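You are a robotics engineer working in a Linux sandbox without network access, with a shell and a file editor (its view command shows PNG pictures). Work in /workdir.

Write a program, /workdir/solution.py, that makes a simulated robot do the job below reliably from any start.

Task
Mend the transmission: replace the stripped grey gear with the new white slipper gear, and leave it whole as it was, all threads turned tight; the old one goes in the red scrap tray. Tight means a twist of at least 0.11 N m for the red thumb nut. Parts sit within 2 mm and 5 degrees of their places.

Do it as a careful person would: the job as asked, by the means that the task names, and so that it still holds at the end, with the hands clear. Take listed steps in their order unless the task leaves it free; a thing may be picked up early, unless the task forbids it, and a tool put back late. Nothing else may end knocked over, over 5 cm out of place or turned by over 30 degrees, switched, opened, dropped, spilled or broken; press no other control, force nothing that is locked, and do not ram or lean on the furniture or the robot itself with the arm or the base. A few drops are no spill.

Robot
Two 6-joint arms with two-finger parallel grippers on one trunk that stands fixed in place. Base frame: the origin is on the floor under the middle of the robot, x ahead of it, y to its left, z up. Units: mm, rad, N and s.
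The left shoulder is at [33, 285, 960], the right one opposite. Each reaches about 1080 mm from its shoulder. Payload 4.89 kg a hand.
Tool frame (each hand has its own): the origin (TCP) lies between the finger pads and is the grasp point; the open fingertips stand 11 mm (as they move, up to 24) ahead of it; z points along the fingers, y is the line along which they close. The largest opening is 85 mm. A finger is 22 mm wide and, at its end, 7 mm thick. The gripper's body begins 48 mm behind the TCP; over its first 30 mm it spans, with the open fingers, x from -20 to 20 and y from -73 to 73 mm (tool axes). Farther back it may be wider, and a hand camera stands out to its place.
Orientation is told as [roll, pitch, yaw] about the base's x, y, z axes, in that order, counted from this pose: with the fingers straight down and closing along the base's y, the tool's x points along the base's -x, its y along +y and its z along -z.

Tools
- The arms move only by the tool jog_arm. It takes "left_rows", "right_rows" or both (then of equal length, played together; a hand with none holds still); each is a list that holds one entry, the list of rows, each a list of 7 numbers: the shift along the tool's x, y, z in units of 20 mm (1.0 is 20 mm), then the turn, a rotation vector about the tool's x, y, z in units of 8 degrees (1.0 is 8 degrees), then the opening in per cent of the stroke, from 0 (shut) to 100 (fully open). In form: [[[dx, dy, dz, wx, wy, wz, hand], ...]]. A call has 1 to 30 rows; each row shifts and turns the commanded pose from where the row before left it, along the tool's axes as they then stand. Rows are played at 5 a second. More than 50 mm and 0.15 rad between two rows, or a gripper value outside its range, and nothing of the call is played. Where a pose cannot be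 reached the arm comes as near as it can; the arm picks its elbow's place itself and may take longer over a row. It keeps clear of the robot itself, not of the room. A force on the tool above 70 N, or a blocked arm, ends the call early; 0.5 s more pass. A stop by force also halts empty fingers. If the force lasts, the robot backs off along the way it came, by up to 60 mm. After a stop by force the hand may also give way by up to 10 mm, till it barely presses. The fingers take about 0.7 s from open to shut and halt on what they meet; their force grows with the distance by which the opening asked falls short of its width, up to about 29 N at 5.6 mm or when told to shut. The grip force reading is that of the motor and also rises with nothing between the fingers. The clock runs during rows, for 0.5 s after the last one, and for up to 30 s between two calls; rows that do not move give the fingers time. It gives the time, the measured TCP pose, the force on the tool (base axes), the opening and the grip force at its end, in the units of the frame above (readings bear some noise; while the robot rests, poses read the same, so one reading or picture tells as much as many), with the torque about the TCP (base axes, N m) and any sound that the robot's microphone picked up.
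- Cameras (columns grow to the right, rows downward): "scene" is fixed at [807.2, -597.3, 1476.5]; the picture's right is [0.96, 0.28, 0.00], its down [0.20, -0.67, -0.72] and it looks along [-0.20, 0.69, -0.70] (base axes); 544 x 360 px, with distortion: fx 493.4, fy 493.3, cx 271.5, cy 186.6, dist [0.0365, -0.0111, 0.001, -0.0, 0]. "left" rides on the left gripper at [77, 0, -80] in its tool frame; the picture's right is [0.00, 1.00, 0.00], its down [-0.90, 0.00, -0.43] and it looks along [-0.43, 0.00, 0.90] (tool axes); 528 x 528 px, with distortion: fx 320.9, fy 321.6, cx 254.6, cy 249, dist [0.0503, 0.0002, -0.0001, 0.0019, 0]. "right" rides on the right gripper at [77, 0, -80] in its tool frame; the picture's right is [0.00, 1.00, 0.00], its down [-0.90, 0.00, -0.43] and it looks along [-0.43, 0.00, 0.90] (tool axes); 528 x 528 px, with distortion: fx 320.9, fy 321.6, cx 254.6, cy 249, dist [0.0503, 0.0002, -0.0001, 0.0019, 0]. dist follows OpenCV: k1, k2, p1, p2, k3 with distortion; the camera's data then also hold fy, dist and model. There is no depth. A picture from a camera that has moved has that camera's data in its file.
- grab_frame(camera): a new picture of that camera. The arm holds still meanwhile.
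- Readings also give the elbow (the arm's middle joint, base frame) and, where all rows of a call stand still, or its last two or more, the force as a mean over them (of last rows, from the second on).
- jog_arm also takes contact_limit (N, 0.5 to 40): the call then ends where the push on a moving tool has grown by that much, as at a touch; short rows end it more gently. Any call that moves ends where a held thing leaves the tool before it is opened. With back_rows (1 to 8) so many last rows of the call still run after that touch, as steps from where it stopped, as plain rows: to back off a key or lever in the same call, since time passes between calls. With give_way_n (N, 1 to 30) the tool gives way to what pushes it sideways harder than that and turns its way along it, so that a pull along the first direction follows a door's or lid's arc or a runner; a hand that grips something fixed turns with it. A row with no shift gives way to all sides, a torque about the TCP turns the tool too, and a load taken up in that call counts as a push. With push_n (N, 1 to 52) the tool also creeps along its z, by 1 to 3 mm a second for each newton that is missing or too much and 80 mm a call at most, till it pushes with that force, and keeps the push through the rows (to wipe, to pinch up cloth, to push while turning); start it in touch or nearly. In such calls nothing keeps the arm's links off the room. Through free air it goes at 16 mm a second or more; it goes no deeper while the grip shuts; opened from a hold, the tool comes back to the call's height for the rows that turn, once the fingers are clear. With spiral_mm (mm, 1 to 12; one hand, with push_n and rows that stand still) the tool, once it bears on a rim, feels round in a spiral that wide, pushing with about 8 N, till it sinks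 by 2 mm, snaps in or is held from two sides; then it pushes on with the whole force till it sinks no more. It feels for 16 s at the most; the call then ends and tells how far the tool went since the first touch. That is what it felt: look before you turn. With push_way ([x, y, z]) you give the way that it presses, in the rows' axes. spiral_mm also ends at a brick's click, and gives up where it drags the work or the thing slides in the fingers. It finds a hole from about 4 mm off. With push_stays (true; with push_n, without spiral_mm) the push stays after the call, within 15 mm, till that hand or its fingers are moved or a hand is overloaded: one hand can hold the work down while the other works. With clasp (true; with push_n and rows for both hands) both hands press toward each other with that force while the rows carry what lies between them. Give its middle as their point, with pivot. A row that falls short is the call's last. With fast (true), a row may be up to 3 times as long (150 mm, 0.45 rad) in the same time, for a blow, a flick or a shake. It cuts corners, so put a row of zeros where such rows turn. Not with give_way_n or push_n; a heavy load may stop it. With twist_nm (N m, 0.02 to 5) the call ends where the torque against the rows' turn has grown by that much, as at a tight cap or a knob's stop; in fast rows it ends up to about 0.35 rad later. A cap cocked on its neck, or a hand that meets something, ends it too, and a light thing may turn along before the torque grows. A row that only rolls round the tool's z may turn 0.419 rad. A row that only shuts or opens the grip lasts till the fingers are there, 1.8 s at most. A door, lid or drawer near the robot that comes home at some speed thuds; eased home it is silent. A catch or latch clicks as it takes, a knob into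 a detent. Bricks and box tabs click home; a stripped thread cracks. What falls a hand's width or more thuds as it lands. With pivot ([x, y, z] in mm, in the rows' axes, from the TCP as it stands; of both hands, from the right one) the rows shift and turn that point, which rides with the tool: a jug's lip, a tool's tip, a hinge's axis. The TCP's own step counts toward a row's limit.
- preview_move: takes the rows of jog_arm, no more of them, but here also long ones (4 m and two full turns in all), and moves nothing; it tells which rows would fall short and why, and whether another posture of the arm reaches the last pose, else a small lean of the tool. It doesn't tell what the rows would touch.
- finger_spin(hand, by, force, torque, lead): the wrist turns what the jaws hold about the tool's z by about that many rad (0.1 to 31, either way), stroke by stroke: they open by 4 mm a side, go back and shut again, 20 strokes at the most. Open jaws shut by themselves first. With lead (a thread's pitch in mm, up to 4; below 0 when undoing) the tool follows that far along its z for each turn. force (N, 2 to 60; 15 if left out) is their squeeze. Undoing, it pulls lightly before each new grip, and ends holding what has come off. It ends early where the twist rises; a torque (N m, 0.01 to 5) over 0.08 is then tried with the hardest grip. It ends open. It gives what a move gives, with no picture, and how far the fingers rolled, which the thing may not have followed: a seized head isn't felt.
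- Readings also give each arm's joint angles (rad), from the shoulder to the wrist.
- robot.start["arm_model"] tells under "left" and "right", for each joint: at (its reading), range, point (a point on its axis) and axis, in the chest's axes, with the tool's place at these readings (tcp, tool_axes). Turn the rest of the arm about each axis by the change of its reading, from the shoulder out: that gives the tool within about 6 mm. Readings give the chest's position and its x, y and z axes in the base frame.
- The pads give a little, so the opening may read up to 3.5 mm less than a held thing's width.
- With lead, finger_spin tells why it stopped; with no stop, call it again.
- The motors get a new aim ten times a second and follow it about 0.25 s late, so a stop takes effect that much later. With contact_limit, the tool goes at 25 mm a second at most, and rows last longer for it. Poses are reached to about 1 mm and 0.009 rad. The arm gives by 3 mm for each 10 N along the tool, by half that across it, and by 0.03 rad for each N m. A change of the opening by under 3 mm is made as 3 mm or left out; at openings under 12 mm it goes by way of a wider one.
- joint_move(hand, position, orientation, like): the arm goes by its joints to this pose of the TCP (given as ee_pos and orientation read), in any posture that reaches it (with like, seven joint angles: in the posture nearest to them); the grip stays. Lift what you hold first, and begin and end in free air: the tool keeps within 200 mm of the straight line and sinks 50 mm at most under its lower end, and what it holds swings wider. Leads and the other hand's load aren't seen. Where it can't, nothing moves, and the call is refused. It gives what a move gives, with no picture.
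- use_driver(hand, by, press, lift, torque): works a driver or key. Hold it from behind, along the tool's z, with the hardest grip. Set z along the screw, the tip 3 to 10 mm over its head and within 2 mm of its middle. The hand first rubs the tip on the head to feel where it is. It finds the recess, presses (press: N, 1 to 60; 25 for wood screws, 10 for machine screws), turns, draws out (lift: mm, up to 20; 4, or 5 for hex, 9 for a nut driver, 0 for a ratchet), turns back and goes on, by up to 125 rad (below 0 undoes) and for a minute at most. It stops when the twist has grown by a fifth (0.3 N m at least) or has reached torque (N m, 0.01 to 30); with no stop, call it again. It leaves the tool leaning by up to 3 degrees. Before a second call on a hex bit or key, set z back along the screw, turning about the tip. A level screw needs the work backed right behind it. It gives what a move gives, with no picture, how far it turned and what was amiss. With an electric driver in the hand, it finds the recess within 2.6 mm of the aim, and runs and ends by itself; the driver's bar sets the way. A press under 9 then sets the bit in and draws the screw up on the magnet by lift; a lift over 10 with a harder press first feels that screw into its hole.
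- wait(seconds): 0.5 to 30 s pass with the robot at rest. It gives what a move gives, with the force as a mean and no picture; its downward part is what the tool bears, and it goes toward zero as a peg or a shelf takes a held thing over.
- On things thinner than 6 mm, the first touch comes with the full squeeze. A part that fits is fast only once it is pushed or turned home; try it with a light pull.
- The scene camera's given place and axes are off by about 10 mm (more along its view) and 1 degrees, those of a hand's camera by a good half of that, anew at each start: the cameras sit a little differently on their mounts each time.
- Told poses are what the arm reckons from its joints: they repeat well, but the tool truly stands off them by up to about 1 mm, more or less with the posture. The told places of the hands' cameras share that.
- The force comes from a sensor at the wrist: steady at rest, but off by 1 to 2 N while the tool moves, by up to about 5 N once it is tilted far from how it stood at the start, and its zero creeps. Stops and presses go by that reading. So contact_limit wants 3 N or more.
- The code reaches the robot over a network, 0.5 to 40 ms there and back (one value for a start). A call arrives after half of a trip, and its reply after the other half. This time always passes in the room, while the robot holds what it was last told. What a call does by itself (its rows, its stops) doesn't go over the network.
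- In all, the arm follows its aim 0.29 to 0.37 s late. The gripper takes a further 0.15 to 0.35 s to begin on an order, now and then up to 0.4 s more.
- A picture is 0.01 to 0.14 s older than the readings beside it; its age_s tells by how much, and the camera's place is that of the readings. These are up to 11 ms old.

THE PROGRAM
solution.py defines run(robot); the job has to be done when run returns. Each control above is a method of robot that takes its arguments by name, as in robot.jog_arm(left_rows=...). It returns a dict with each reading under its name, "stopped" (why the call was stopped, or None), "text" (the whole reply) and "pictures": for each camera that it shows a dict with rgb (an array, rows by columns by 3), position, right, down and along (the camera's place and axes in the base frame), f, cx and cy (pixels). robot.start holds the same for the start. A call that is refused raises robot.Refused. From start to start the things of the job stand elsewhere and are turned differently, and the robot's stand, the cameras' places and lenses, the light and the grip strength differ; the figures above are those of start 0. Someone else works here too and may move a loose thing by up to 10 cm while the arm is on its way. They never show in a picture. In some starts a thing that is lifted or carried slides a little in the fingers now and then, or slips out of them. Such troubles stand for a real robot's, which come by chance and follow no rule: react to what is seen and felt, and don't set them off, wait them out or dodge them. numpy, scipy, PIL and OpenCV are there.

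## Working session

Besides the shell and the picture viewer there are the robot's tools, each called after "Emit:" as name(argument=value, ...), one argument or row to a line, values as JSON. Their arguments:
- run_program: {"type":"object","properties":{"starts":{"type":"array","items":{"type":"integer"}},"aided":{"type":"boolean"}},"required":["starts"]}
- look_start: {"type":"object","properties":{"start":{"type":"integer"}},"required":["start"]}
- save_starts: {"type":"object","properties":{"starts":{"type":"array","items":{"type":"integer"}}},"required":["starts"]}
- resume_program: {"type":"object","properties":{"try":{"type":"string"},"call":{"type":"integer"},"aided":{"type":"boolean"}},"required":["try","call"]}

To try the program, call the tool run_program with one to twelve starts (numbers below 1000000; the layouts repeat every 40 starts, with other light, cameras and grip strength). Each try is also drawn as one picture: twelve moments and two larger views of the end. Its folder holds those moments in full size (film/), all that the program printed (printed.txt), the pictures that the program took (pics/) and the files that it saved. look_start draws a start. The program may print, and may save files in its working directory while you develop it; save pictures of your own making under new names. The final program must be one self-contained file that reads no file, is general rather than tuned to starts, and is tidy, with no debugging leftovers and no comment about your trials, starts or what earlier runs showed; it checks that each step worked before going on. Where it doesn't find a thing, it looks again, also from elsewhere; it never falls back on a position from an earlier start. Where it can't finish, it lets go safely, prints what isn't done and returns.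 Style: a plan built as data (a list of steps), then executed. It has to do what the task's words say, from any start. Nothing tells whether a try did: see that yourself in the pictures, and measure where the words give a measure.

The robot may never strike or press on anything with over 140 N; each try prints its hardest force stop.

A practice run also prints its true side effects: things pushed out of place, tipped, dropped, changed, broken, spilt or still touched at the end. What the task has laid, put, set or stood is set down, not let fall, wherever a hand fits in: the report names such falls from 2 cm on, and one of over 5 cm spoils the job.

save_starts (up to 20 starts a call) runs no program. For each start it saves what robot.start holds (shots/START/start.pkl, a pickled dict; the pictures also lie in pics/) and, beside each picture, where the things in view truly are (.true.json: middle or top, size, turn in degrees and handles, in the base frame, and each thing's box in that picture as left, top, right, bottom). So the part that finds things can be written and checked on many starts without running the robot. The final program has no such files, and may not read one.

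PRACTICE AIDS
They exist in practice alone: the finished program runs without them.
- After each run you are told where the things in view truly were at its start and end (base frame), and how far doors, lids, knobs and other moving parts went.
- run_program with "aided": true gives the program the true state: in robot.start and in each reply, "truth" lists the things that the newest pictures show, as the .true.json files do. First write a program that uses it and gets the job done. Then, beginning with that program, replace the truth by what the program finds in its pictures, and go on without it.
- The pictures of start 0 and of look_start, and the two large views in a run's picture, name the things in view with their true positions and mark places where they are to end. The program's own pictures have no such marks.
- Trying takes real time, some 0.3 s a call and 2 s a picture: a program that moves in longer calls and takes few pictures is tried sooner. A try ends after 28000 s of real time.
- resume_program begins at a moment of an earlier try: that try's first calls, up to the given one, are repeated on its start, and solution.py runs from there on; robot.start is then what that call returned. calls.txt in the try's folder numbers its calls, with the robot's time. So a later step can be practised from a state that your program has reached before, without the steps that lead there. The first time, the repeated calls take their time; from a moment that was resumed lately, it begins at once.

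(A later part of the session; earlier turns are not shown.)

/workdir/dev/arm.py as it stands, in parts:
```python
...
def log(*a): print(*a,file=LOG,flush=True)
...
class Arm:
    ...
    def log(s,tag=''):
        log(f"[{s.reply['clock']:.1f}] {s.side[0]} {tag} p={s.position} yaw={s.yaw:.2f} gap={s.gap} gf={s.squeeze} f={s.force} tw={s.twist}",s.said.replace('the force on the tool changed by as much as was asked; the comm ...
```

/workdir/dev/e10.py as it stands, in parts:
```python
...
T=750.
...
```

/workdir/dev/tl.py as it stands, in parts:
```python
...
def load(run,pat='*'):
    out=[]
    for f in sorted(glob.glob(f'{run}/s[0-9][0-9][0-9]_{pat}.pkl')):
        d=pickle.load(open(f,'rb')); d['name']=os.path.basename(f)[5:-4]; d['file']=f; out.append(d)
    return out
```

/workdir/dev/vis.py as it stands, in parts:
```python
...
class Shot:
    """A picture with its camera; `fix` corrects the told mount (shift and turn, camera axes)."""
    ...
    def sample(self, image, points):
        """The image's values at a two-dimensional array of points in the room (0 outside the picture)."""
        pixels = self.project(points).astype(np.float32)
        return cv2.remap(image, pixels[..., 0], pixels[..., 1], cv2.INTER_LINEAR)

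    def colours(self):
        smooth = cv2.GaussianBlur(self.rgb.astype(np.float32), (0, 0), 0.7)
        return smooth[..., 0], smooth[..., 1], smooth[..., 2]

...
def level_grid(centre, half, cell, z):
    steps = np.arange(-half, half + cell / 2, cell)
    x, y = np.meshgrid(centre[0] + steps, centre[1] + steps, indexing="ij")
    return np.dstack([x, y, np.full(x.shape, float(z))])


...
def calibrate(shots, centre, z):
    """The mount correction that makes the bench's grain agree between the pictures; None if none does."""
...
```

View /tmp/a.png

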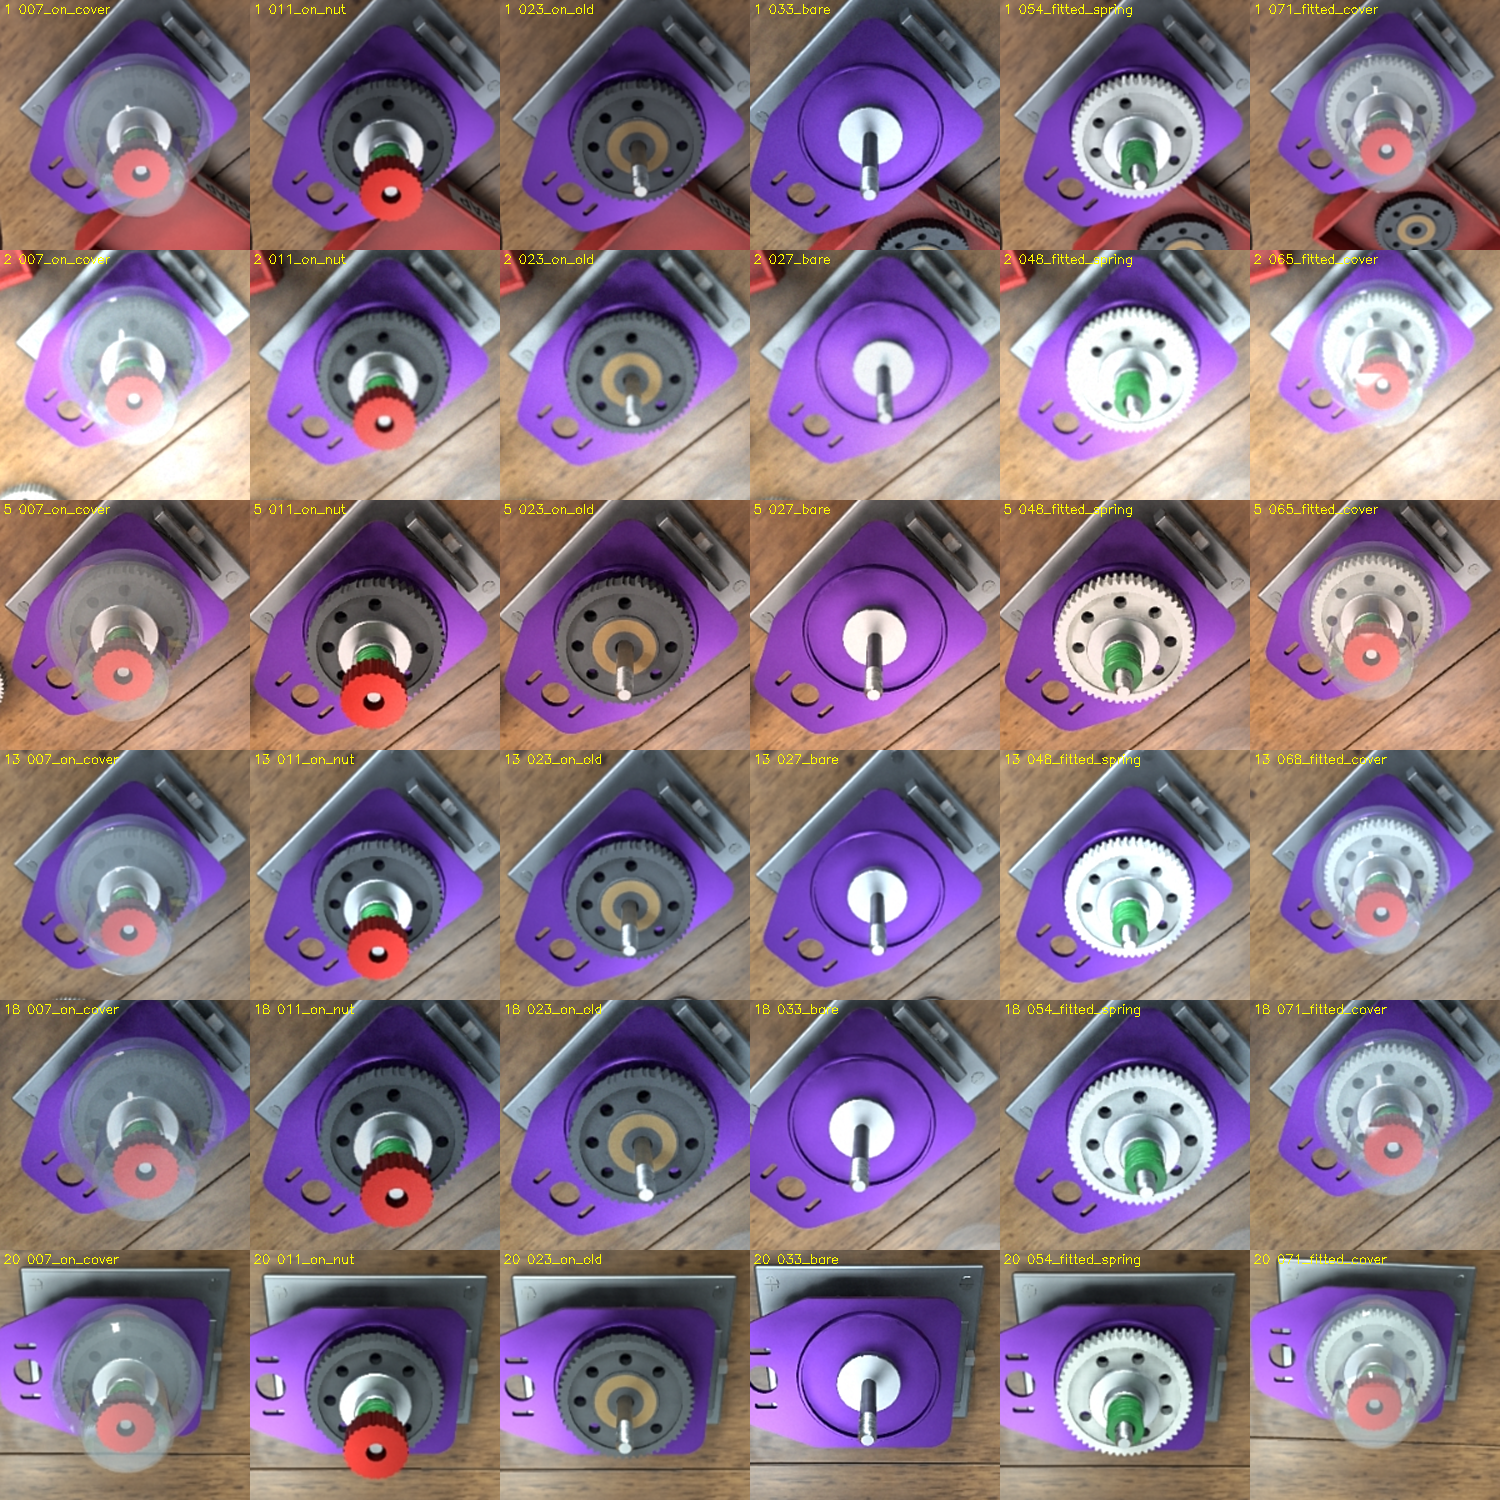

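View /tmp/b.png

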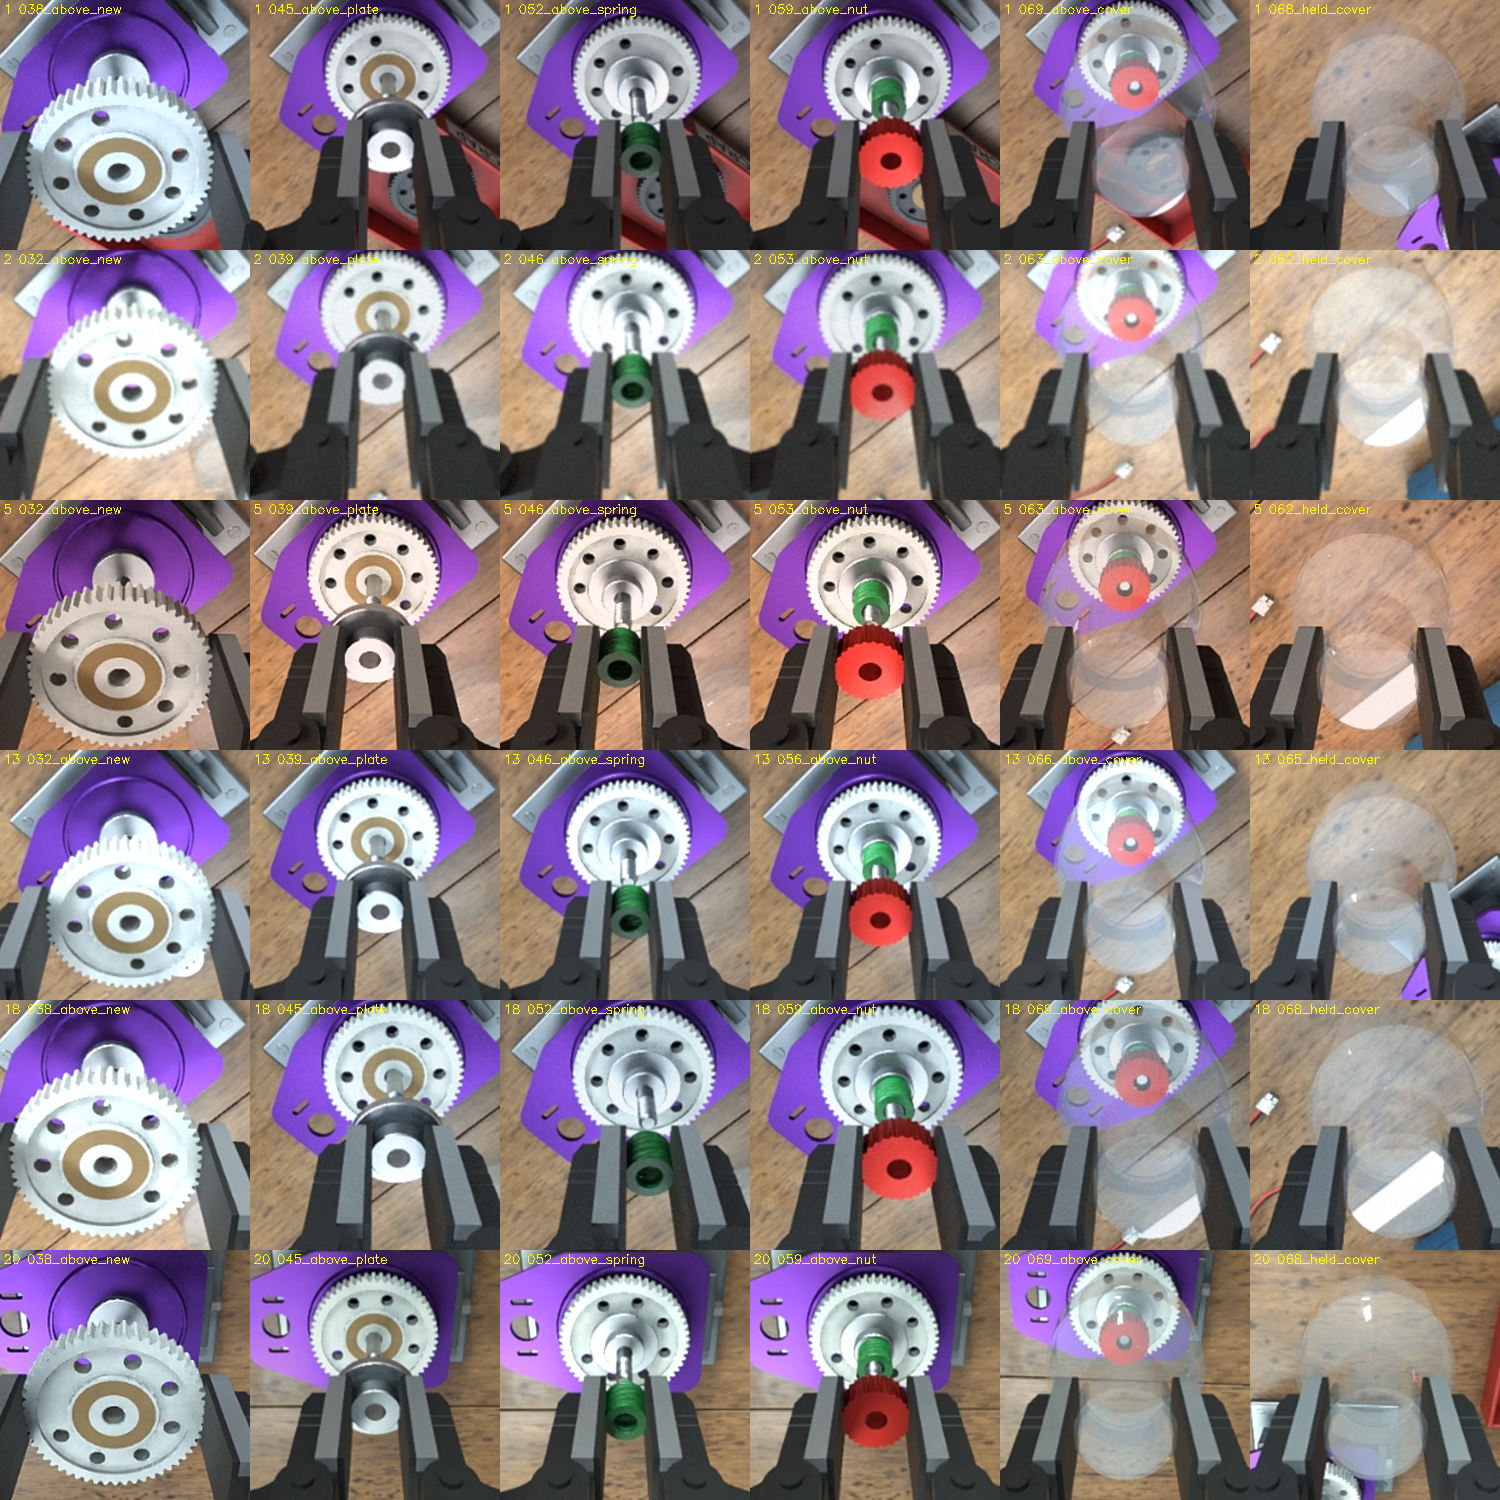

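```bash
cd /workdir/dev; cat > t3.py <<'E'
from vis import *; from tl import *; from pm import sheet
FIX=pickle.load(open('fix.pkl','rb'))
N=dict(cover='clear gear cover',nut='red thumb nut',spring='green slipper spring',plate='silver pressure plate',old='stripped grey gear',new='white slipper gear')
def feats(s):
    r,g,b=[c+12 for c in s.colours()]
    return dict(light=np.log(r+g+b),blue=np.log(b/r),red=np.log(r/g))
def scan(pat,k,z0,rmax,hmax):
    rs=np.arange(1,rmax,0.25); hs=np.arange(-2,hmax,0.5); ang=np.linspace(0,2*np.pi,48,endpoint=False); n=np.c_[np.cos(ang),np.sin(ang),0*ang]
    acc={}
    for run in sorted(glob.glob('../runs/013*')):
        for d in load(run,pat):
            s=Shot(d['pic'],FIX[os.path.basename(run),d['side']]); F=feats(s); c=np.array(d['truth'][N[k]]['centre'][:2])
            if np.linalg.norm(c-d['p'][:2])>25: continue
            u=c-s.position[:2]; u/=np.linalg.norm(u); w=n[:,:2]@u
            P=np.array([*c,z0])+hs[:,None,None,None]*np.array([0,0,1])+rs[None,:,None,None]*n[None,None]
            for f in F:
                v=(s.sample(F[f],(P-0.5*n).reshape(len(hs),-1,3))-s.sample(F[f],(P+0.5*n).reshape(len(hs),-1,3))).reshape(len(hs),len(rs),-1)
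                v=v/np.hypot(v,0.1)
                acc.setdefault((f,'near'),[]).append(v[...,w<0].mean(-1)); acc.setdefault((f,'far'),[]).append(v[...,w>=0].mean(-1))
    from scipy.ndimage import maximum_filter
    print('==',pat,k)
    for f in('light','blue','red'):
        for side in('all','near','far'):
            m=np.mean(acc[f,'near']+acc[f,'far'] if side=='all' else acc[f,side],0); a=np.abs(m)
            I=np.argwhere((a==maximum_filter(a,(9,9)))&(a>0.35)); I=sorted(I,key=lambda i:-a[tuple(i)])[:6]
            print('  ',f,side,' '.join('(r%.2f h%.1f %.2f)'%(rs[j],hs[i],m[i,j]) for i,j in I))
scan('near_new','new',750,30,12); scan('near_plate','plate',750,17,13); scan('near_spring','spring',750,10,15); scan('near_nut','nut',750,13,14); scan('*[rd]_cover','cover',750,36,55) if 0 else None
scan('near_cover','cover',750,36,55); scan('bare','new' if 0 else 'spring',789,1.5,1) if 0 else None
E
python3 t3.py
```

```text
== near_new new
   light all (r2.25 h7.0 -0.82) (r26.25 h8.5 0.64) (r6.75 h9.0 0.53) (r2.50 h0.0 0.51) (r11.25 h9.0 -0.49) (r25.75 h1.5 0.43)
   light near (r2.00 h6.5 -0.77) (r25.75 h1.5 0.72) (r25.25 h-2.0 0.72) (r26.00 h5.0 0.72) (r26.25 h9.0 0.66) (r6.25 h7.0 0.58)
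   light far (r2.25 h7.5 -0.87) (r26.00 h9.0 0.64) (r24.00 h11.5 0.61) (r5.50 h11.5 0.60) (r9.75 h11.5 -0.56) (r8.50 h7.0 0.52)
   blue all (r11.75 h8.5 -0.61) (r7.00 h9.0 0.58) (r28.50 h7.0 0.53)
   blue near (r5.75 h5.5 0.63) (r10.75 h6.5 -0.62) (r12.50 h10.0 -0.62) (r25.75 h-2.0 0.59) (r1.50 h-2.0 0.59) (r28.50 h7.0 0.56)
   blue far (r5.75 h11.5 0.65) (r10.50 h10.5 -0.63) (r24.75 h11.5 0.51) (r28.50 h7.0 0.50)
   red all (r28.50 h7.0 -0.37)
   red near (r25.75 h-2.0 -0.44) (r28.50 h7.0 -0.41) (r13.00 h11.0 0.36) (r10.50 h6.5 0.36)
   red far (r10.00 h11.5 0.36)
== near_plate plate
   light all (r2.75 h8.5 -0.83) (r13.75 h3.0 0.64) (r3.25 h-1.0 0.55) (r7.75 h-0.5 -0.49) (r9.00 h11.5 0.41)
   light near (r2.00 h7.0 -0.85) (r2.75 h-2.0 0.70) (r4.75 h2.0 0.69) (r12.75 h0.0 0.68) (r7.00 h-2.0 -0.65) (r9.25 h3.0 -0.64)
   light far (r2.25 h10.0 -0.89) (r13.00 h4.5 0.67) (r1.00 h3.0 0.57)
   blue all (r14.50 h3.0 0.56)
   blue near (r13.75 h1.0 0.63)
   blue far (r14.75 h2.5 0.51)
   red all (r14.25 h2.5 -0.39)
   red near (r13.00 h-1.0 -0.48)
   red far 
== near_spring spring
   light all (r3.25 h11.5 -0.85) (r2.00 h3.0 0.49) (r9.00 h0.5 -0.41)
   light near (r2.75 h10.5 -0.91) (r1.00 h7.5 -0.88) (r1.75 h2.5 0.46) (r9.00 h0.5 -0.40)
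   light far (r1.25 h14.0 -0.84) (r3.50 h10.5 -0.84) (r1.00 h5.0 0.56) (r2.50 h2.5 0.53) (r9.50 h0.5 -0.42) (r1.00 h-1.5 -0.39)
   blue all (r6.50 h11.0 0.70) (r8.50 h7.0 0.60) (r6.25 h-1.5 0.60) (r1.00 h11.5 -0.37)
   blue near (r6.00 h-1.5 0.85) (r6.75 h11.5 0.54) (r1.00 h10.0 -0.38) (r1.00 h14.5 0.35)
   blue far (r6.25 h11.5 0.87) (r1.00 h12.0 -0.47) (r7.00 h-2.0 0.37)
   red all (r6.75 h11.0 -0.69) (r8.75 h7.0 -0.67) (r7.75 h3.5 -0.66) (r6.50 h-0.5 -0.66) (r1.25 h11.0 0.46)
   red near (r6.00 h-1.5 -0.90) (r1.00 h10.5 0.49) (r7.00 h12.5 -0.47)
   red far (r6.25 h12.0 -0.92) (r1.00 h11.5 0.50) (r7.50 h-2.0 -0.46) (r1.00 h7.5 -0.39) (r1.00 h3.0 0.35)
== near_nut nut
   light all (r2.75 h10.5 -0.91) (r10.25 h-2.0 -0.46) (r4.50 h-1.5 0.44) (r12.50 h5.0 -0.42)
   light near (r2.00 h8.5 -0.95) (r11.50 h2.5 -0.71) (r8.50 h5.5 0.68) (r4.50 h-2.0 0.60)
   light far (r2.75 h10.5 -0.91) (r1.00 h4.0 0.57)
   blue all (r11.75 h7.0 -0.72) (r9.50 h12.0 -0.58) (r1.00 h9.5 0.52) (r1.00 h13.5 -0.37)
   blue near (r9.75 h0.0 -0.85) (r1.00 h9.5 0.51) (r1.00 h13.5 -0.48) (r10.00 h13.5 -0.37)
   blue far (r10.00 h10.5 -0.88) (r1.00 h10.0 0.54)
   red all (r11.50 h7.5 0.77) (r9.75 h0.0 0.55) (r1.00 h10.0 -0.52) (r1.00 h13.0 0.37)
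   red near (r9.50 h-0.5 0.88) (r1.00 h10.0 -0.57) (r1.00 h13.0 0.48) (r10.25 h13.5 0.44)
   red far (r10.25 h10.0 0.89) (r1.00 h10.0 -0.47)
== near_cover cover
   light all (r16.25 h48.5 0.42)
   light near (r31.25 h-1.5 0.43) (r31.25 h14.5 0.43) (r13.25 h40.0 0.36) (r16.25 h48.0 0.36)
   light far (r16.50 h48.0 0.50) (r15.00 h50.0 0.49)
   blue all (r16.50 h48.5 0.46) (r31.75 h14.0 0.43)
   blue near (r31.75 h14.0 0.60) (r16.50 h49.0 0.36)
   blue far (r16.50 h48.5 0.57)
   red all 
   red near (r31.75 h14.5 -0.35)
   red far 
```

```bash
cd /workdir/dev; cat > det.py <<'E'
from vis import *
from collections import namedtuple
Ring=namedtuple('Ring','shade radius height sign half',defaults=[0])
LOOKS=dict(
 new=[Ring('blue',11.9,8,-1),Ring('blue',7,8,1),Ring('light',2.8,8,-1),Ring('light',26.2,8,1)],
 old=[Ring('blue',11.9,8,-1),Ring('blue',7,8,1),Ring('light',11.9,8,1),Ring('light',7,8,-1)],
 plate=[Ring('light',2.8,9.5,-1),Ring('blue',14.2,3,1),Ring('light',13.9,3,1)],
 spring=[Ring('light',3.2,11.7,-1),Ring('red',6.6,11.7,-1,1),Ring('red',6.6,0,-1,-1)],
 nut=[Ring('light',2.8,10.5,-1),Ring('red',10.1,10.5,1,1),Ring('red',10.1,0,1,-1)],
 cover=[Ring('blue',16.5,48.5,1),Ring('light',16.5,48.5,1),Ring('blue',31.75,14,1,-1),Ring('blue',31.75,14,1)],
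)
def shades(s):
    if not hasattr(s,'sh'):
        r,g,b=[c+12 for c in s.colours()]
        s.sh=dict(light=np.log(r+g+b),blue=np.log(b/r),red=np.log(r/g),purple=np.log(b/g))
    return s.sh
ANG=np.linspace(0,2*np.pi,32,endpoint=False); OUT=np.c_[np.cos(ANG),np.sin(ANG),0*ANG]
def likeness(s,rings,places,width,contrast=0.12,detail=False):
    away=(places-s.position)@OUT.T>0
    total=[]
    for ring in rings:
        at=places[:,None]+[0,0,ring.height]
        F=shades(s)[ring.shade]
        step=ring.sign*(s.sample(F,at+(ring.radius-width)*OUT)-s.sample(F,at+(ring.radius+width)*OUT))
        step=step/np.hypot(step,contrast)
        total.append(step.mean(1) if not ring.half else 2*(step*(away==(ring.half>0))).mean(1))
    return np.array(total) if detail else np.mean(total,0)
def find(s,rings,centre,z,half):
    pixel=np.linalg.norm(s.position-[*centre,z])/s.focal[0]
    for half,cell,width in((half,1.5,max(1.3,1.5*pixel)),(2.5,0.25,1.5*pixel)):
        P=level_grid(centre,half,cell,z).reshape(-1,3)
        sc=np.concatenate([likeness(s,rings,P[i:i+8000],width) for i in range(0,len(P),8000)])
        centre=P[sc.argmax(),:2]
    w=np.maximum(sc-0.85*sc.max(),0)+1e-12
    return w@P[:,:2]/w.sum(),sc.max()
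E
cat > t4.py <<'E'
from det import *; from tl import *; import sys
FIX=pickle.load(open('fix.pkl','rb'))
N=dict(cover='clear gear cover',nut='red thumb nut',spring='green slipper spring',plate='silver pressure plate',old='stripped grey gear',new='white slipper gear')
H=dict(cover=25,nut=5,spring=6,plate=5,old=4,new=4)
for k in('new','plate','spring','nut','cover'):
  for pat in('far_','near_','parked_','grip_'):
    R=[]
    for run in sorted(glob.glob('../runs/013*')):
        for d in load(run,pat+k):
            s=Shot(d['pic'],FIX[os.path.basename(run),d['side']]); c=np.array(d['truth'][N[k]]['centre'][:2])
            p,sc=find(s,LOOKS[k],c+[7.3,-4.1],750,30); e=d['R'][:2,:2].T@(p-c); R.append([*e,sc,*likeness(s,LOOKS[k],np.array([[*p,750]]),0.7,detail=True)[:,0]])
    if R: R=np.array(R); print(k,pat,'mean',R.mean(0),'sd',R.std(0)[:2],'max',abs(R[:,:2]).max(0),'min',R[:,2].min().round(2))
E
python3 t4.py
```

```text
new far_ mean [-0.44  0.61  0.93  0.86  0.79  0.98  0.87] sd [0.62 1.24] max [1.45 1.93] min 0.9
new near_ mean [-0.31  0.7   0.91  0.93  0.87  0.98  0.87] sd [0.62 1.13] max [1.1  1.67] min 0.88
new grip_ mean [-0.31  0.77  0.91  0.95  0.91  0.98  0.89] sd [0.66 0.97] max [1.37 1.82] min 0.89
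plate far_ mean [ 0.25 -0.27  0.92  0.99  0.69  0.95] sd [0.66 1.28] max [1.11 1.93] min 0.85
plate near_ mean [ 0.23 -0.27  0.91  1.    0.76  0.97] sd [0.58 1.18] max [0.98 1.72] min 0.79
plate parked_ mean [ 0.27 -0.22  0.91  0.99  0.74  0.97] sd [0.62 1.14] max [1.3  1.73] min 0.84
plate grip_ mean [ 0.5  -0.29  0.65  1.    0.45  0.49] sd [0.67 1.08] max [1.24 1.53] min 0.59
spring far_ mean [ 0.17 -0.57  0.99  0.99  0.96  0.97] sd [0.71 0.83] max [1.51 1.71] min 0.98
spring near_ mean [ 0.29 -0.54  0.98  0.99  0.98  0.98] sd [0.63 0.79] max [1.24 1.57] min 0.98
spring parked_ mean [ 0.31 -0.32  0.98  0.99  0.97  0.98] sd [0.87 0.81] max [1.5  1.18] min 0.98
spring grip_ mean [ 0.37 -0.26  0.93  0.97  0.89  0.95] sd [0.8 1. ] max [2.04 1.61] min 0.89
nut far_ mean [-0.09 -0.31  0.98  0.99  0.95  0.97] sd [0.82 0.93] max [1.21 1.36] min 0.97
nut near_ mean [-0.3  -0.11  0.99  1.    0.98  0.98] sd [0.71 1.04] max [1.08 1.35] min 0.98
nut parked_ mean [-0.11  0.16  0.98  1.    0.96  0.98] sd [0.44 1.03] max [0.74 1.73] min 0.94
nut grip_ mean [-0.38  0.05  0.98  0.99  0.98  0.98] sd [0.64 0.84] max [1.12 1.32] min 0.98
cover far_ mean [0.22 0.03 0.69 0.58 0.5  0.71 0.56] sd [0.65 0.99] max [1.52 1.64] min 0.57
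cover near_ mean [ 0.15 -0.08  0.66  0.65  0.57  0.75  0.53] sd [0.64 0.9 ] max [1.18 1.32] min 0.57
cover parked_ mean [ 0.21 -0.19  0.66  0.62  0.54  0.73  0.53] sd [0.65 0.93] max [1.3  1.56] min 0.56
cover grip_ mean [-0.56  0.24  0.41  0.28  0.54  0.44  0.26] sd [0.78 1.32] max [1.64 2.1 ] min 0.36
```

```bash
cd /workdir/dev; cat > t5.py <<'E'
from det import *; from tl import *; import sys
FIX=pickle.load(open('fix.pkl','rb'))
N=dict(cover='clear gear cover',nut='red thumb nut',spring='green slipper spring',plate='silver pressure plate',old='stripped grey gear',new='white slipper gear')
for run in sorted(glob.glob('../runs/013*')):
  for k in('new','plate','spring','nut'):
    for d in load(run,'grip_'+k):
            s=Shot(d['pic'],FIX[os.path.basename(run),d['side']]); c=np.array(d['truth'][N[k]]['centre'][:2])
            p,sc=find(s,LOOKS[k],c+[7.3,-4.1],750,30); R=d['R']
            print(run[-7:],d['side'],k,'seen in tool',(R.T@(np.array([*p,d['p'][2]-20])-d['p']))[:2],'true in told tool',(R.T@(np.array([*c,d['p'][2]-20])-d['p']))[:2],'tilt',R[:2,2]*1000)
E
python3 t5.py
```

```text
_start1 right new seen in tool [-1.11  0.45] true in told tool [-0.14  0.5 ] tilt [ 3.   -0.01]
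_start1 left plate seen in tool [ 0.58 -1.07] true in told tool [0.39 0.  ] tilt [-0.79 -3.92]
_start1 left spring seen in tool [0.11 0.02] true in told tool [ 0.61 -0.11] tilt [ 2.27 -3.3 ]
_start1 left nut seen in tool [-1.31 -0.6 ] true in told tool [-0.21 -0.03] tilt [ 3.45 -6.41]
start13 left new seen in tool [-0.16 -0.95] true in told tool [-0.24 -0.  ] tilt [-1.57  2.36]
start13 left plate seen in tool [-0.13 -1.33] true in told tool [-0.2 -0.1] tilt [0. 0.]
start13 left spring seen in tool [-0.22 -0.96] true in told tool [-0.27  0.65] tilt [0.56 0.83]
start13 left nut seen in tool [-0.4  -0.84] true in told tool [0.22 0.22] tilt [ 2.75 -3.52]
start18 right new seen in tool [-1.13  1.06] true in told tool [0.24 0.  ] tilt [2. 0.]
start18 left plate seen in tool [ 1.51 -0.25] true in told tool [0.27 1.12] tilt [-2.55 -2.55]
start18 left spring seen in tool [-0.62 -0.28] true in told tool [-0.93  1.12] tilt [0. 0.]
start18 left nut seen in tool [ 0.34 -0.2 ] true in told tool [ 0.4  -0.04] tilt [0.01 2.  ]
_start2 left new seen in tool [0.05 1.28] true in told tool [-0.26 -0.32] tilt [ 1.99 -4.  ]
_start2 left plate seen in tool [0.94 0.65] true in told tool [ 0.02 -0.88] tilt [-0.4  -1.96]
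_start2 left spring seen in tool [0.78 1.22] true in told tool [ 0.44 -0.14] tilt [6.99 2.03]
_start2 left nut seen in tool [1.09 1.32] true in told tool [0.39 0.01] tilt [3.54 0.66]
start20 right new seen in tool [0.09 0.76] true in told tool [-0.34 -0.4 ] tilt [3. 0.]
start20 left plate seen in tool [-0.86 -0.42] true in told tool [-0.26 -0.1 ] tilt [ 2. -0.]
start20 left spring seen in tool [ 0.16 -0.08] true in told tool [ 0.17 -0.07] tilt [ 1.54 -3.69]
start20 left nut seen in tool [-1.62 -0.15] true in told tool [-0.5  0.1] tilt [0. 0.]
_start5 right new seen in tool [-1.42  1.12] true in told tool [-1.07 -0.7 ] tilt [-2.07  2.96]
_start5 right plate seen in tool [1.4  0.57] true in told tool [ 0.2  -0.14] tilt [-0.01  2.  ]
_start5 right spring seen in tool [ 2.19 -0.2 ] true in told tool [ 0.15 -0.16] tilt [ 0.51 -2.78]
_start5 right nut seen in tool [-0.51  0.9 ] true in told tool [-0.4 -0.1] tilt [ 5.   -0.01]
```

```bash
cd /workdir/dev; cat > t6.py <<'E'
from det import *; from tl import *; import sys
FIX=pickle.load(open('fix.pkl','rb'))
N=dict(cover='clear gear cover',nut='red thumb nut',spring='green slipper spring',plate='silver pressure plate',old='stripped grey gear',new='white slipper gear')
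for run in ['../runs/013_start13','../runs/013_start2','../runs/013_start5']:
    print(run)
    for d in load(run):
        s=Shot(d['pic'],FIX[os.path.basename(run),d['side']]); yaw=np.arctan2(-d['R'][0,1],d['R'][1,1])
        n=d['name']
        if n.startswith('cal') or n in('on_nut','snug_nut','mid_nut','tight_nut','fitted_nut','on_cover'):
            c=np.array(d['truth'][N['nut']]['centre'][:2]); p,sc=find(s,[Ring('red',10.1,10.5,1)],c,824,6)
        elif n.startswith(('far_','near_','parked_','grip_')) and n.split('_')[1] in('nut','spring','plate','new'):
            k=n.split('_')[1]; c=np.array(d['truth'][N[k]]['centre'][:2]); p,sc=find(s,LOOKS[k],c,750,6)
        else: continue
        print('  %-14s yaw %5.2f z %.0f'%(n,yaw,d['p'][2]),'err',p-c,'score %.2f'%sc,'seen-tcp',p-d['p'][:2])
E
python3 t6.py
```

```text
../runs/013_start13
  cal0           yaw -0.00 z 970 err [-0.02 -1.26] score 0.70 seen-tcp [ 0.48 -1.76]
  cal1           yaw -1.57 z 969 err [-0.27 -1.19] score 0.94 seen-tcp [-0.07 -1.69]
  cal2           yaw  1.57 z 969 err [-0.05 -1.35] score 0.87 seen-tcp [ 0.25 -1.75]
  cal3           yaw  1.57 z 884 err [-0.12 -1.06] score 0.72 seen-tcp [-0.02 -1.36]
  cal4           yaw -1.57 z 884 err [ 0.52 -0.7 ] score 0.74 seen-tcp [ 0.72 -1.  ]
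  cal5           yaw  0.00 z 884 err [-0.1  -1.17] score 0.92 seen-tcp [ 0.2  -1.27]
  on_cover       yaw -0.00 z 872 err [-0.05 -1.26] score 0.92 seen-tcp [ 0.35 -1.46]
  on_nut         yaw -0.00 z 858 err [-1.09 -0.86] score 0.82 seen-tcp [-0.99 -1.46]
  parked_nut     yaw  0.00 z 810 err [ 0.27 -1.13] score 0.99 seen-tcp [ 0.97 -1.23]
  parked_spring  yaw  0.00 z 810 err [-0.   -1.19] score 0.99 seen-tcp [-0.1  -1.39]
  parked_plate   yaw  0.00 z 814 err [-0.26 -1.6 ] score 0.84 seen-tcp [-0.36 -1.2 ]
  far_new        yaw -0.20 z 880 err [-0.62 -1.84] score 0.93 seen-tcp [-1.12 -2.04]
  near_new       yaw -0.20 z 796 err [-0.53 -1.5 ] score 0.92 seen-tcp [-0.73 -1.5 ]
  grip_new       yaw -0.20 z 771 err [-0.26 -0.92] score 0.92 seen-tcp [-0.06 -0.92]
  far_plate      yaw  0.00 z 880 err [-0.08 -1.72] score 0.89 seen-tcp [-0.18 -2.52]
  near_plate     yaw  0.01 z 804 err [-0.03 -1.72] score 0.79 seen-tcp [-0.23 -2.32]
  grip_plate     yaw  0.01 z 779 err [-0.07 -1.22] score 0.62 seen-tcp [ 0.13 -1.32]
  far_spring     yaw -0.60 z 880 err [ 0.11 -1.27] score 0.99 seen-tcp [ 0.01 -1.57]
  near_spring    yaw -0.60 z 800 err [-0.02 -1.14] score 0.99 seen-tcp [-0.52 -1.54]
  grip_spring    yaw -0.60 z 775 err [-0.95 -1.31] score 0.96 seen-tcp [-0.35 -0.91]
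  far_nut        yaw -0.80 z 880 err [-0.06 -1.66] score 0.99 seen-tcp [ 0.44 -1.96]
  near_nut       yaw -0.80 z 801 err [-0.05 -1.55] score 0.99 seen-tcp [-61.95  -9.75]
  far_nut        yaw -0.00 z 880 err [ 0.31 -1.36] score 0.99 seen-tcp [-17.39  -3.76]
  far_nut        yaw  0.20 z 880 err [ 0.31 -1.1 ] score 0.99 seen-tcp [ 0.51 -1.6 ]
  near_nut       yaw  0.20 z 801 err [ 0.66 -1.24] score 0.99 seen-tcp [ 1.26 -1.34]
  grip_nut       yaw  0.20 z 776 err [ 0.82 -0.91] score 0.98 seen-tcp [ 0.62 -0.81]
  snug_nut       yaw -0.95 z 850 err [ 0.16 -1.37] score 0.91 seen-tcp [ 0.36 -1.67]
  mid_nut        yaw  1.37 z 849 err [-0.36 -1.07] score 0.84 seen-tcp [-0.26 -0.17]
  tight_nut      yaw  0.17 z 849 err [-0.75 -1.15] score 0.73 seen-tcp [-1.05 -0.85]
  fitted_nut     yaw -0.00 z 865 err [-0.41 -1.15] score 0.89 seen-tcp [-1.01 -0.45]
../runs/013_start2
  cal0           yaw -0.00 z 970 err [-3.02  1.16] score 0.21 seen-tcp [-3.42  1.56]
  cal1           yaw -1.57 z 970 err [-0.61  1.7 ] score 0.93 seen-tcp [-1.11  2.  ]
  cal2           yaw  1.57 z 970 err [-0.86  1.39] score 0.90 seen-tcp [-0.96  2.09]
  cal3           yaw  1.57 z 885 err [-1.08  1.59] score 0.73 seen-tcp [-1.08  1.39]
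  cal4           yaw -1.57 z 886 err [-0.49  1.71] score 0.91 seen-tcp [-0.49  1.81]
  cal5           yaw -0.00 z 885 err [-0.94  1.37] score 0.83 seen-tcp [-0.94  1.57]
  on_cover       yaw -0.00 z 872 err [-1.02  1.61] score 0.70 seen-tcp [-1.22  2.11]
  on_nut         yaw -0.00 z 858 err [-3.47  1.68] score 0.73 seen-tcp [-3.07  2.08]
  parked_nut     yaw -0.00 z 811 err [0.05 1.73] score 0.94 seen-tcp [3.15 0.83]
  parked_spring  yaw -0.00 z 811 err [-0.18  1.1 ] score 0.98 seen-tcp [-1.18  1.1 ]
  parked_plate   yaw -0.00 z 815 err [-0.19  1.73] score 0.91 seen-tcp [0.41 0.43]
  far_new        yaw -0.00 z 880 err [-0.19  1.56] score 0.90 seen-tcp [0.21 2.06]
  near_new       yaw -0.00 z 796 err [-0.38  1.6 ] score 0.91 seen-tcp [-0.18  2.1 ]
  grip_new       yaw -0.00 z 772 err [-0.3  1.6] score 0.91 seen-tcp [-0.   1.2]
  far_plate      yaw -0.20 z 880 err [0.06 1.96] score 0.89 seen-tcp [0.86 3.06]
  near_plate     yaw -0.20 z 804 err [-0.1   1.71] score 0.93 seen-tcp [0.3  2.31]
  grip_plate     yaw -0.20 z 779 err [-0.6   1.69] score 0.66 seen-tcp [-0.8   0.79]
  far_spring     yaw  0.01 z 880 err [-0.29  1.03] score 0.98 seen-tcp [-0.49  0.93]
  near_spring    yaw  0.00 z 800 err [-0.37  1.01] score 0.98 seen-tcp [-0.27  1.71]
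  grip_spring    yaw  0.00 z 775 err [-0.35  1.36] score 0.89 seen-tcp [-0.65  1.26]
  far_nut        yaw -0.80 z 881 err [0.06 1.49] score 0.97 seen-tcp [0.46 1.59]
  near_nut       yaw -0.80 z 801 err [0.49 1.41] score 0.98 seen-tcp [0.29 1.71]
  grip_nut       yaw -0.80 z 776 err [0.46 1.41] score 0.98 seen-tcp [0.26 1.71]
  snug_nut       yaw -3.09 z 849 err [-0.34  0.96] score 0.85 seen-tcp [-0.74  0.46]
  mid_nut        yaw  1.25 z 849 err [-1.24  1.32] score 0.90 seen-tcp [0.06 1.32]
  tight_nut      yaw  0.05 z 848 err [-3.79  1.43] score 0.65 seen-tcp [-4.29  0.53]
  fitted_nut     yaw  0.01 z 866 err [-3.39  1.45] score 0.75 seen-tcp [-3.09  1.15]
../runs/013_start5
  cal0           yaw  0.00 z 970 err [-4.42  1.5 ] score 0.18 seen-tcp [-4.52  1.4 ]
  cal1           yaw -1.58 z 970 err [-1.69  1.49] score 0.95 seen-tcp [-1.89  1.69]
  cal2           yaw  1.57 z 970 err [-1.39  1.02] score 0.90 seen-tcp [-1.39  1.02]
  cal3           yaw  1.57 z 885 err [-1.33  1.2 ] score 0.74 seen-tcp [-1.63  1.2 ]
  cal4           yaw -1.57 z 885 err [-1.28  1.41] score 0.92 seen-tcp [-1.38  1.41]
  cal5           yaw  0.00 z 885 err [-1.19  1.33] score 0.90 seen-tcp [-1.09  1.63]
  on_cover       yaw -0.00 z 872 err [-1.23  1.25] score 0.92 seen-tcp [-1.23  1.55]
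  on_nut         yaw -0.00 z 858 err [-2.49  1.45] score 0.80 seen-tcp [-1.89  1.85]
  parked_nut     yaw  0.00 z 811 err [-0.26  1.32] score 0.99 seen-tcp [0.64 0.92]
  parked_spring  yaw  0.00 z 811 err [-1.44  0.43] score 0.98 seen-tcp [-2.34  0.13]
  parked_plate   yaw  0.00 z 815 err [-0.69  0.79] score 0.97 seen-tcp [-0.19  0.89]
  far_new        yaw  1.20 z 880 err [-1.3   1.53] score 0.96 seen-tcp [-1.4   2.53]
  near_new       yaw  1.20 z 795 err [-1.24  1.41] score 0.94 seen-tcp [-0.74  2.21]
  grip_new       yaw  1.20 z 770 err [-1.57  0.99] score 0.92 seen-tcp [-0.57  1.79]
  far_plate      yaw -0.00 z 880 err [-1.01  0.74] score 0.97 seen-tcp [-0.91  0.34]
  near_plate     yaw  0.01 z 803 err [-0.88  0.78] score 0.97 seen-tcp [-1.08  0.38]
  grip_plate     yaw  0.00 z 779 err [-1.19  0.72] score 0.66 seen-tcp [-1.39  0.62]
  far_spring     yaw -0.60 z 880 err [-1.45  0.55] score 0.99 seen-tcp [-1.55  0.85]
  near_spring    yaw -0.60 z 800 err [-1.2   0.44] score 0.99 seen-tcp [-1.5   0.34]
  grip_spring    yaw -0.60 z 775 err [-1.71  1.13] score 0.96 seen-tcp [-1.91  1.03]
  far_nut        yaw -0.00 z 880 err [-0.69  1.05] score 0.98 seen-tcp [-0.79  1.65]
  near_nut       yaw -0.00 z 801 err [-0.24  1.33] score 0.99 seen-tcp [-0.84  1.53]
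  grip_nut       yaw -0.00 z 775 err [0.11 1.  ] score 0.98 seen-tcp [0.61 0.9 ]
  snug_nut       yaw -0.19 z 849 err [-1.41  1.34] score 0.81 seen-tcp [-0.31  0.54]
  mid_nut        yaw  2.05 z 848 err [-1.35  1.09] score 0.92 seen-tcp [-1.35  0.79]
  tight_nut      yaw  0.85 z 848 err [-1.21  1.3 ] score 0.77 seen-tcp [-0.71  0.7 ]
  fitted_nut     yaw  0.00 z 865 err [-1.54  1.08] score 0.84 seen-tcp [-1.64  1.18]
```

```bash
cd /workdir/dev; cat > t7.py <<'E'
from det import *; from tl import *; import sys
for run in ['../runs/013_start13','../runs/013_start2','../runs/013_start5']:
    print(run)
    for d in load(run)[:7]+load(run,'grip*'):
        s=Shot(d['pic']); R=d['R']; o=s.position-d['p']
        print('  %-12s'%d['name'],'in tool',R.T@o,'world excess',o-R@[77,0,-80],'rot',Rotation.from_matrix(s.axes@R).as_rotvec()*1000, d['pic'].get('age_s'))
print({k:v for k,v in d['pic'].items() if k!='rgb'})
E
python3 t7.py
```

```text
../runs/013_start13
  cal0         in tool [ 77.2  -0.8 -79.4] world excess [-0.2 -0.8 -0.6] rot [  348.73   349.31 -1542.58] 0.018
  cal1         in tool [ 76.2   -0.27 -79.1 ] world excess [-0.28 -0.8  -0.9 ] rot [  350.16   350.4  -1543.91] 0.03
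  cal2         in tool [ 77.82   0.24 -79.18] world excess [-0.24 -0.82 -0.82] rot [  348.5    349.99 -1543.25] 0.018
  cal3         in tool [ 77.84   0.26 -79.26] world excess [-0.27 -0.84 -0.75] rot [  347.1    349.76 -1542.68] 0.031
  cal4         in tool [ 76.08  -0.15 -79.4 ] world excess [-0.15 -0.92 -0.59] rot [  349.77   348.84 -1543.04] 0.042
  cal5         in tool [ 77.18  -0.88 -79.11] world excess [-0.18 -0.88 -0.89] rot [  349.06   349.   -1543.13] 0.031
  on_cover     in tool [ 77.6  -0.8 -79.1] world excess [-0.6 -0.8 -0.9] rot [  348.8    351.56 -1543.21] 0.043
  grip_new     in tool [ 77.19  -0.79 -79.35] world excess [-0.34 -0.73 -0.65] rot [  349.84   350.47 -1543.17] 0.039
  grip_plate   in tool [ 77.4   -0.71 -79.4 ] world excess [-0.4  -0.72 -0.6 ] rot [  348.35   351.48 -1543.  ] 0.048
  grip_spring  in tool [ 76.79  -0.84 -79.2 ] world excess [-0.3  -0.81 -0.8 ] rot [  349.19   349.69 -1543.73] 0.037
  grip_nut     in tool [ 77.37  -0.72 -79.15] world excess [-0.21 -0.78 -0.85] rot [  348.19   349.41 -1541.88] 0.044
  grip_cover   in tool [ 77.14  -0.65 -79.25] world excess [-0.14 -0.66 -0.74] rot [  348.33   348.79 -1542.27] 0.027
../runs/013_start2
  cal0         in tool [ 78.76   0.76 -78.14] world excess [-1.76  0.76 -1.85] rot [  349.98   349.02 -1541.77] 0.036
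  cal1         in tool [ 79.38   0.37 -78.32] world excess [ 0.36  2.38 -1.68] rot [  349.45   347.91 -1542.65] 0.042
  cal2         in tool [ 78.07  -0.53 -78.33] world excess [ 0.53 -1.06 -1.67] rot [  349.38   349.91 -1543.13] 0.036
  cal3         in tool [ 77.96  -0.64 -78.44] world excess [ 0.64 -0.96 -1.55] rot [  348.88   348.82 -1540.79] 0.042
  cal4         in tool [ 79.7    0.66 -78.1 ] world excess [ 0.66  2.7  -1.9 ] rot [  349.71   348.38 -1543.15] 0.049
  cal5         in tool [ 78.26   0.5  -78.14] world excess [-1.26  0.5  -1.85] rot [  350.12   349.16 -1541.02] 0.032
  on_cover     in tool [ 78.46   0.74 -78.34] world excess [-1.46  0.75 -1.65] rot [  350.08   349.22 -1541.28] 0.039
  grip_new     in tool [ 78.35   0.83 -78.26] world excess [-1.34  0.83 -1.75] rot [  349.93   347.68 -1542.2 ] 0.032
  grip_plate   in tool [ 78.57   0.42 -77.9 ] world excess [-1.45  0.72 -2.1 ] rot [  350.4    348.95 -1541.14] 0.028
  grip_spring  in tool [ 78.35   0.87 -78.15] world excess [-1.34  0.87 -1.86] rot [  348.71   348.59 -1541.83] 0.026
  grip_nut     in tool [ 78.84   0.93 -78.26] world excess [-0.61  1.97 -1.75] rot [  349.62   347.2  -1542.92] 0.032
  grip_cover   in tool [ 78.34   0.75 -78.46] world excess [-1.34  0.74 -1.55] rot [  347.89   349.27 -1542.07] 0.049
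../runs/013_start5
  cal0         in tool [ 77.96   1.11 -79.54] world excess [-0.96  1.11 -0.45] rot [  347.4    350.85 -1542.88] 0.042
  cal1         in tool [ 77.9   -0.96 -79.8 ] world excess [-0.96  0.9  -0.2 ] rot [  348.55   349.82 -1542.32] 0.028
  cal2         in tool [ 76.16   0.88 -79.53] world excess [-0.88  0.84 -0.47] rot [  348.66   348.77 -1543.65] 0.047
  cal3         in tool [ 76.08   0.91 -79.82] world excess [-0.91  0.92 -0.18] rot [  347.83   347.24 -1543.  ] 0.034
  cal4         in tool [ 77.92  -0.83 -79.49] world excess [-0.83  0.92 -0.51] rot [  350.61   349.93 -1541.23] 0.042
  cal5         in tool [ 77.5    1.06 -79.8 ] world excess [-0.5   1.06 -0.2 ] rot [  347.2    349.49 -1542.64] 0.029
  on_cover     in tool [ 77.7    1.18 -79.81] world excess [-0.7   1.18 -0.2 ] rot [  346.9    349.65 -1543.22] 0.016
  grip_new     in tool [ 76.42   1.11 -79.85] world excess [-0.82  0.95 -0.15] rot [  348.35   347.34 -1543.23] 0.045
  grip_plate   in tool [ 77.8    0.97 -79.8 ] world excess [-0.8   0.97 -0.2 ] rot [  346.65   349.5  -1542.03] 0.032
  grip_spring  in tool [ 78.04  -0.05 -79.96] world excess [-0.88  0.55 -0.05] rot [  348.85   349.65 -1541.72] 0.023
  grip_nut     in tool [ 77.41   0.87 -79.69] world excess [-0.4   0.87 -0.31] rot [  347.85   349.06 -1542.4 ] 0.035
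  grip_cover   in tool [ 77.76   0.75 -79.84] world excess [-0.76  0.74 -0.15] rot [  348.25   349.99 -1541.91] 0.041
{'position': array([721.2,  48.8, 887.2]), 'right': array([-0.01,  1.  ,  0.  ]), 'down': array([0.9 , 0.  , 0.43]), 'along': array([ 0.43,  0.  , -0.9 ]), 'f': 320.9, 'cx': 254.6, 'cy': 249.0, 'fy': 321.6, 'dist': array([ 0.05,  0.  , -0.  ,  0.  ,  0.  ]), 'model': 'radial', 'age_s': 0.041}
```

```bash
cd /workdir/dev; cat > t8.py <<'E'
from det import *; from tl import *; import sys
N=dict(cover='clear gear cover',nut='red thumb nut',spring='green slipper spring',plate='silver pressure plate',old='stripped grey gear',new='white slipper gear')
M=np.array([[0,1,0],[-0.9,0,-0.4305],[-0.4305,0,0.9]]); M=Rotation.from_matrix(M).as_matrix()
def pic(d,mode):
    p=dict(d['pic']); A=Rotation.from_matrix([p['right'],p['down'],p['along']]).as_matrix(); Rc=A.T@M
    R={'cam':Rc,'tool':d['R'],'mean':Rotation.from_matrix([Rc,d['R']]).mean().as_matrix()}[mode]
    p['position']=d['p']+R@[77,0,-80]; p['right'],p['down'],p['along']=M@R.T
    return p
if __name__=='__main__':
  for mode in('cam','tool','mean'):
    FIX={}; E=[]; RES=[]
    for run in sorted(glob.glob('../runs/013*')):
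        A=load(run)
        for side in('left','right'):
            D=[d for d in A if d['side']==side and d['name'].startswith('cal')]
            if not D: continue
            X=[d for d in A if d['side']==side and d['name'].startswith(('far_','parked_nut','parked_old'))][:3]
            f=calibrate([Shot(pic(d,mode)) for d in D+X],D[0]['truth']['stripped grey gear']['centre'][:2],750); FIX[os.path.basename(run),side]=f; RES.append(calibrate.info[1])
        for k in('new','plate','spring','nut'):
            for d in load(run,'grip_'+k):
                s=Shot(pic(d,mode),FIX[os.path.basename(run),d['side']]); c=np.array(d['truth'][N[k]]['centre'][:2])
                p,sc=find(s,LOOKS[k],c,750,5); E.append((d['R'].T@(np.array([*p,d['p'][2]-20])-d['p']))[1])
    print(mode,'res',np.array(RES),np.mean(RES).round(3),'y err',np.array(E),np.std(E).round(2)); pickle.dump(FIX,open(f'fix_{mode}.pkl','wb'))
E
python3 t8.py; python3 -c "
import pickle;d=pickle.load(open('../runs/013_start5/s004_cal3.pkl','rb'));print([list(d['pic'][k]) for k in('position','right','down','along')],list(d['p']))"
```

```text
cam res [0.09 0.13 0.1  0.11 0.11 0.15 0.14 0.09 0.09] 0.112 y err [ 0.   -0.18  0.24  0.15 -0.06 -0.36 -0.   -0.06  0.09 -0.05  0.21  0.18  0.29  0.09  0.31  0.27 -0.06  0.01  0.25  0.21  0.12 -0.11  0.    0.23] 0.17
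tool res [0.12 0.15 0.15 0.14 0.17 0.17 0.21 0.13 0.13] 0.152 y err [ 0.17 -0.14  0.28  0.15 -0.03 -0.3   0.03 -0.02 -0.25 -0.35 -0.07 -0.11  0.31  0.11  0.34  0.27 -0.26 -0.12  0.12  0.11  0.28  0.1   0.19  0.41] 0.21
mean res [0.09 0.12 0.11 0.1  0.13 0.15 0.16 0.11 0.1 ] 0.119 y err [ 0.11 -0.16  0.26  0.15 -0.04 -0.33  0.02 -0.03 -0.11 -0.16  0.11  0.08  0.29  0.09  0.32  0.27 -0.18 -0.05  0.19  0.17  0.2  -0.02  0.08  0.31] 0.17
[[np.float64(685.1), np.float64(-97.0), np.float64(964.9)], [np.float64(-1.0), np.float64(0.004), np.float64(0.0004)], [np.float64(0.0038), np.float64(0.9039), np.float64(0.4279)], [np.float64(0.0013), np.float64(0.4279), np.float64(-0.9039)]] [np.float64(686.3), np.float64(-21.0), np.float64(885.0)]
```

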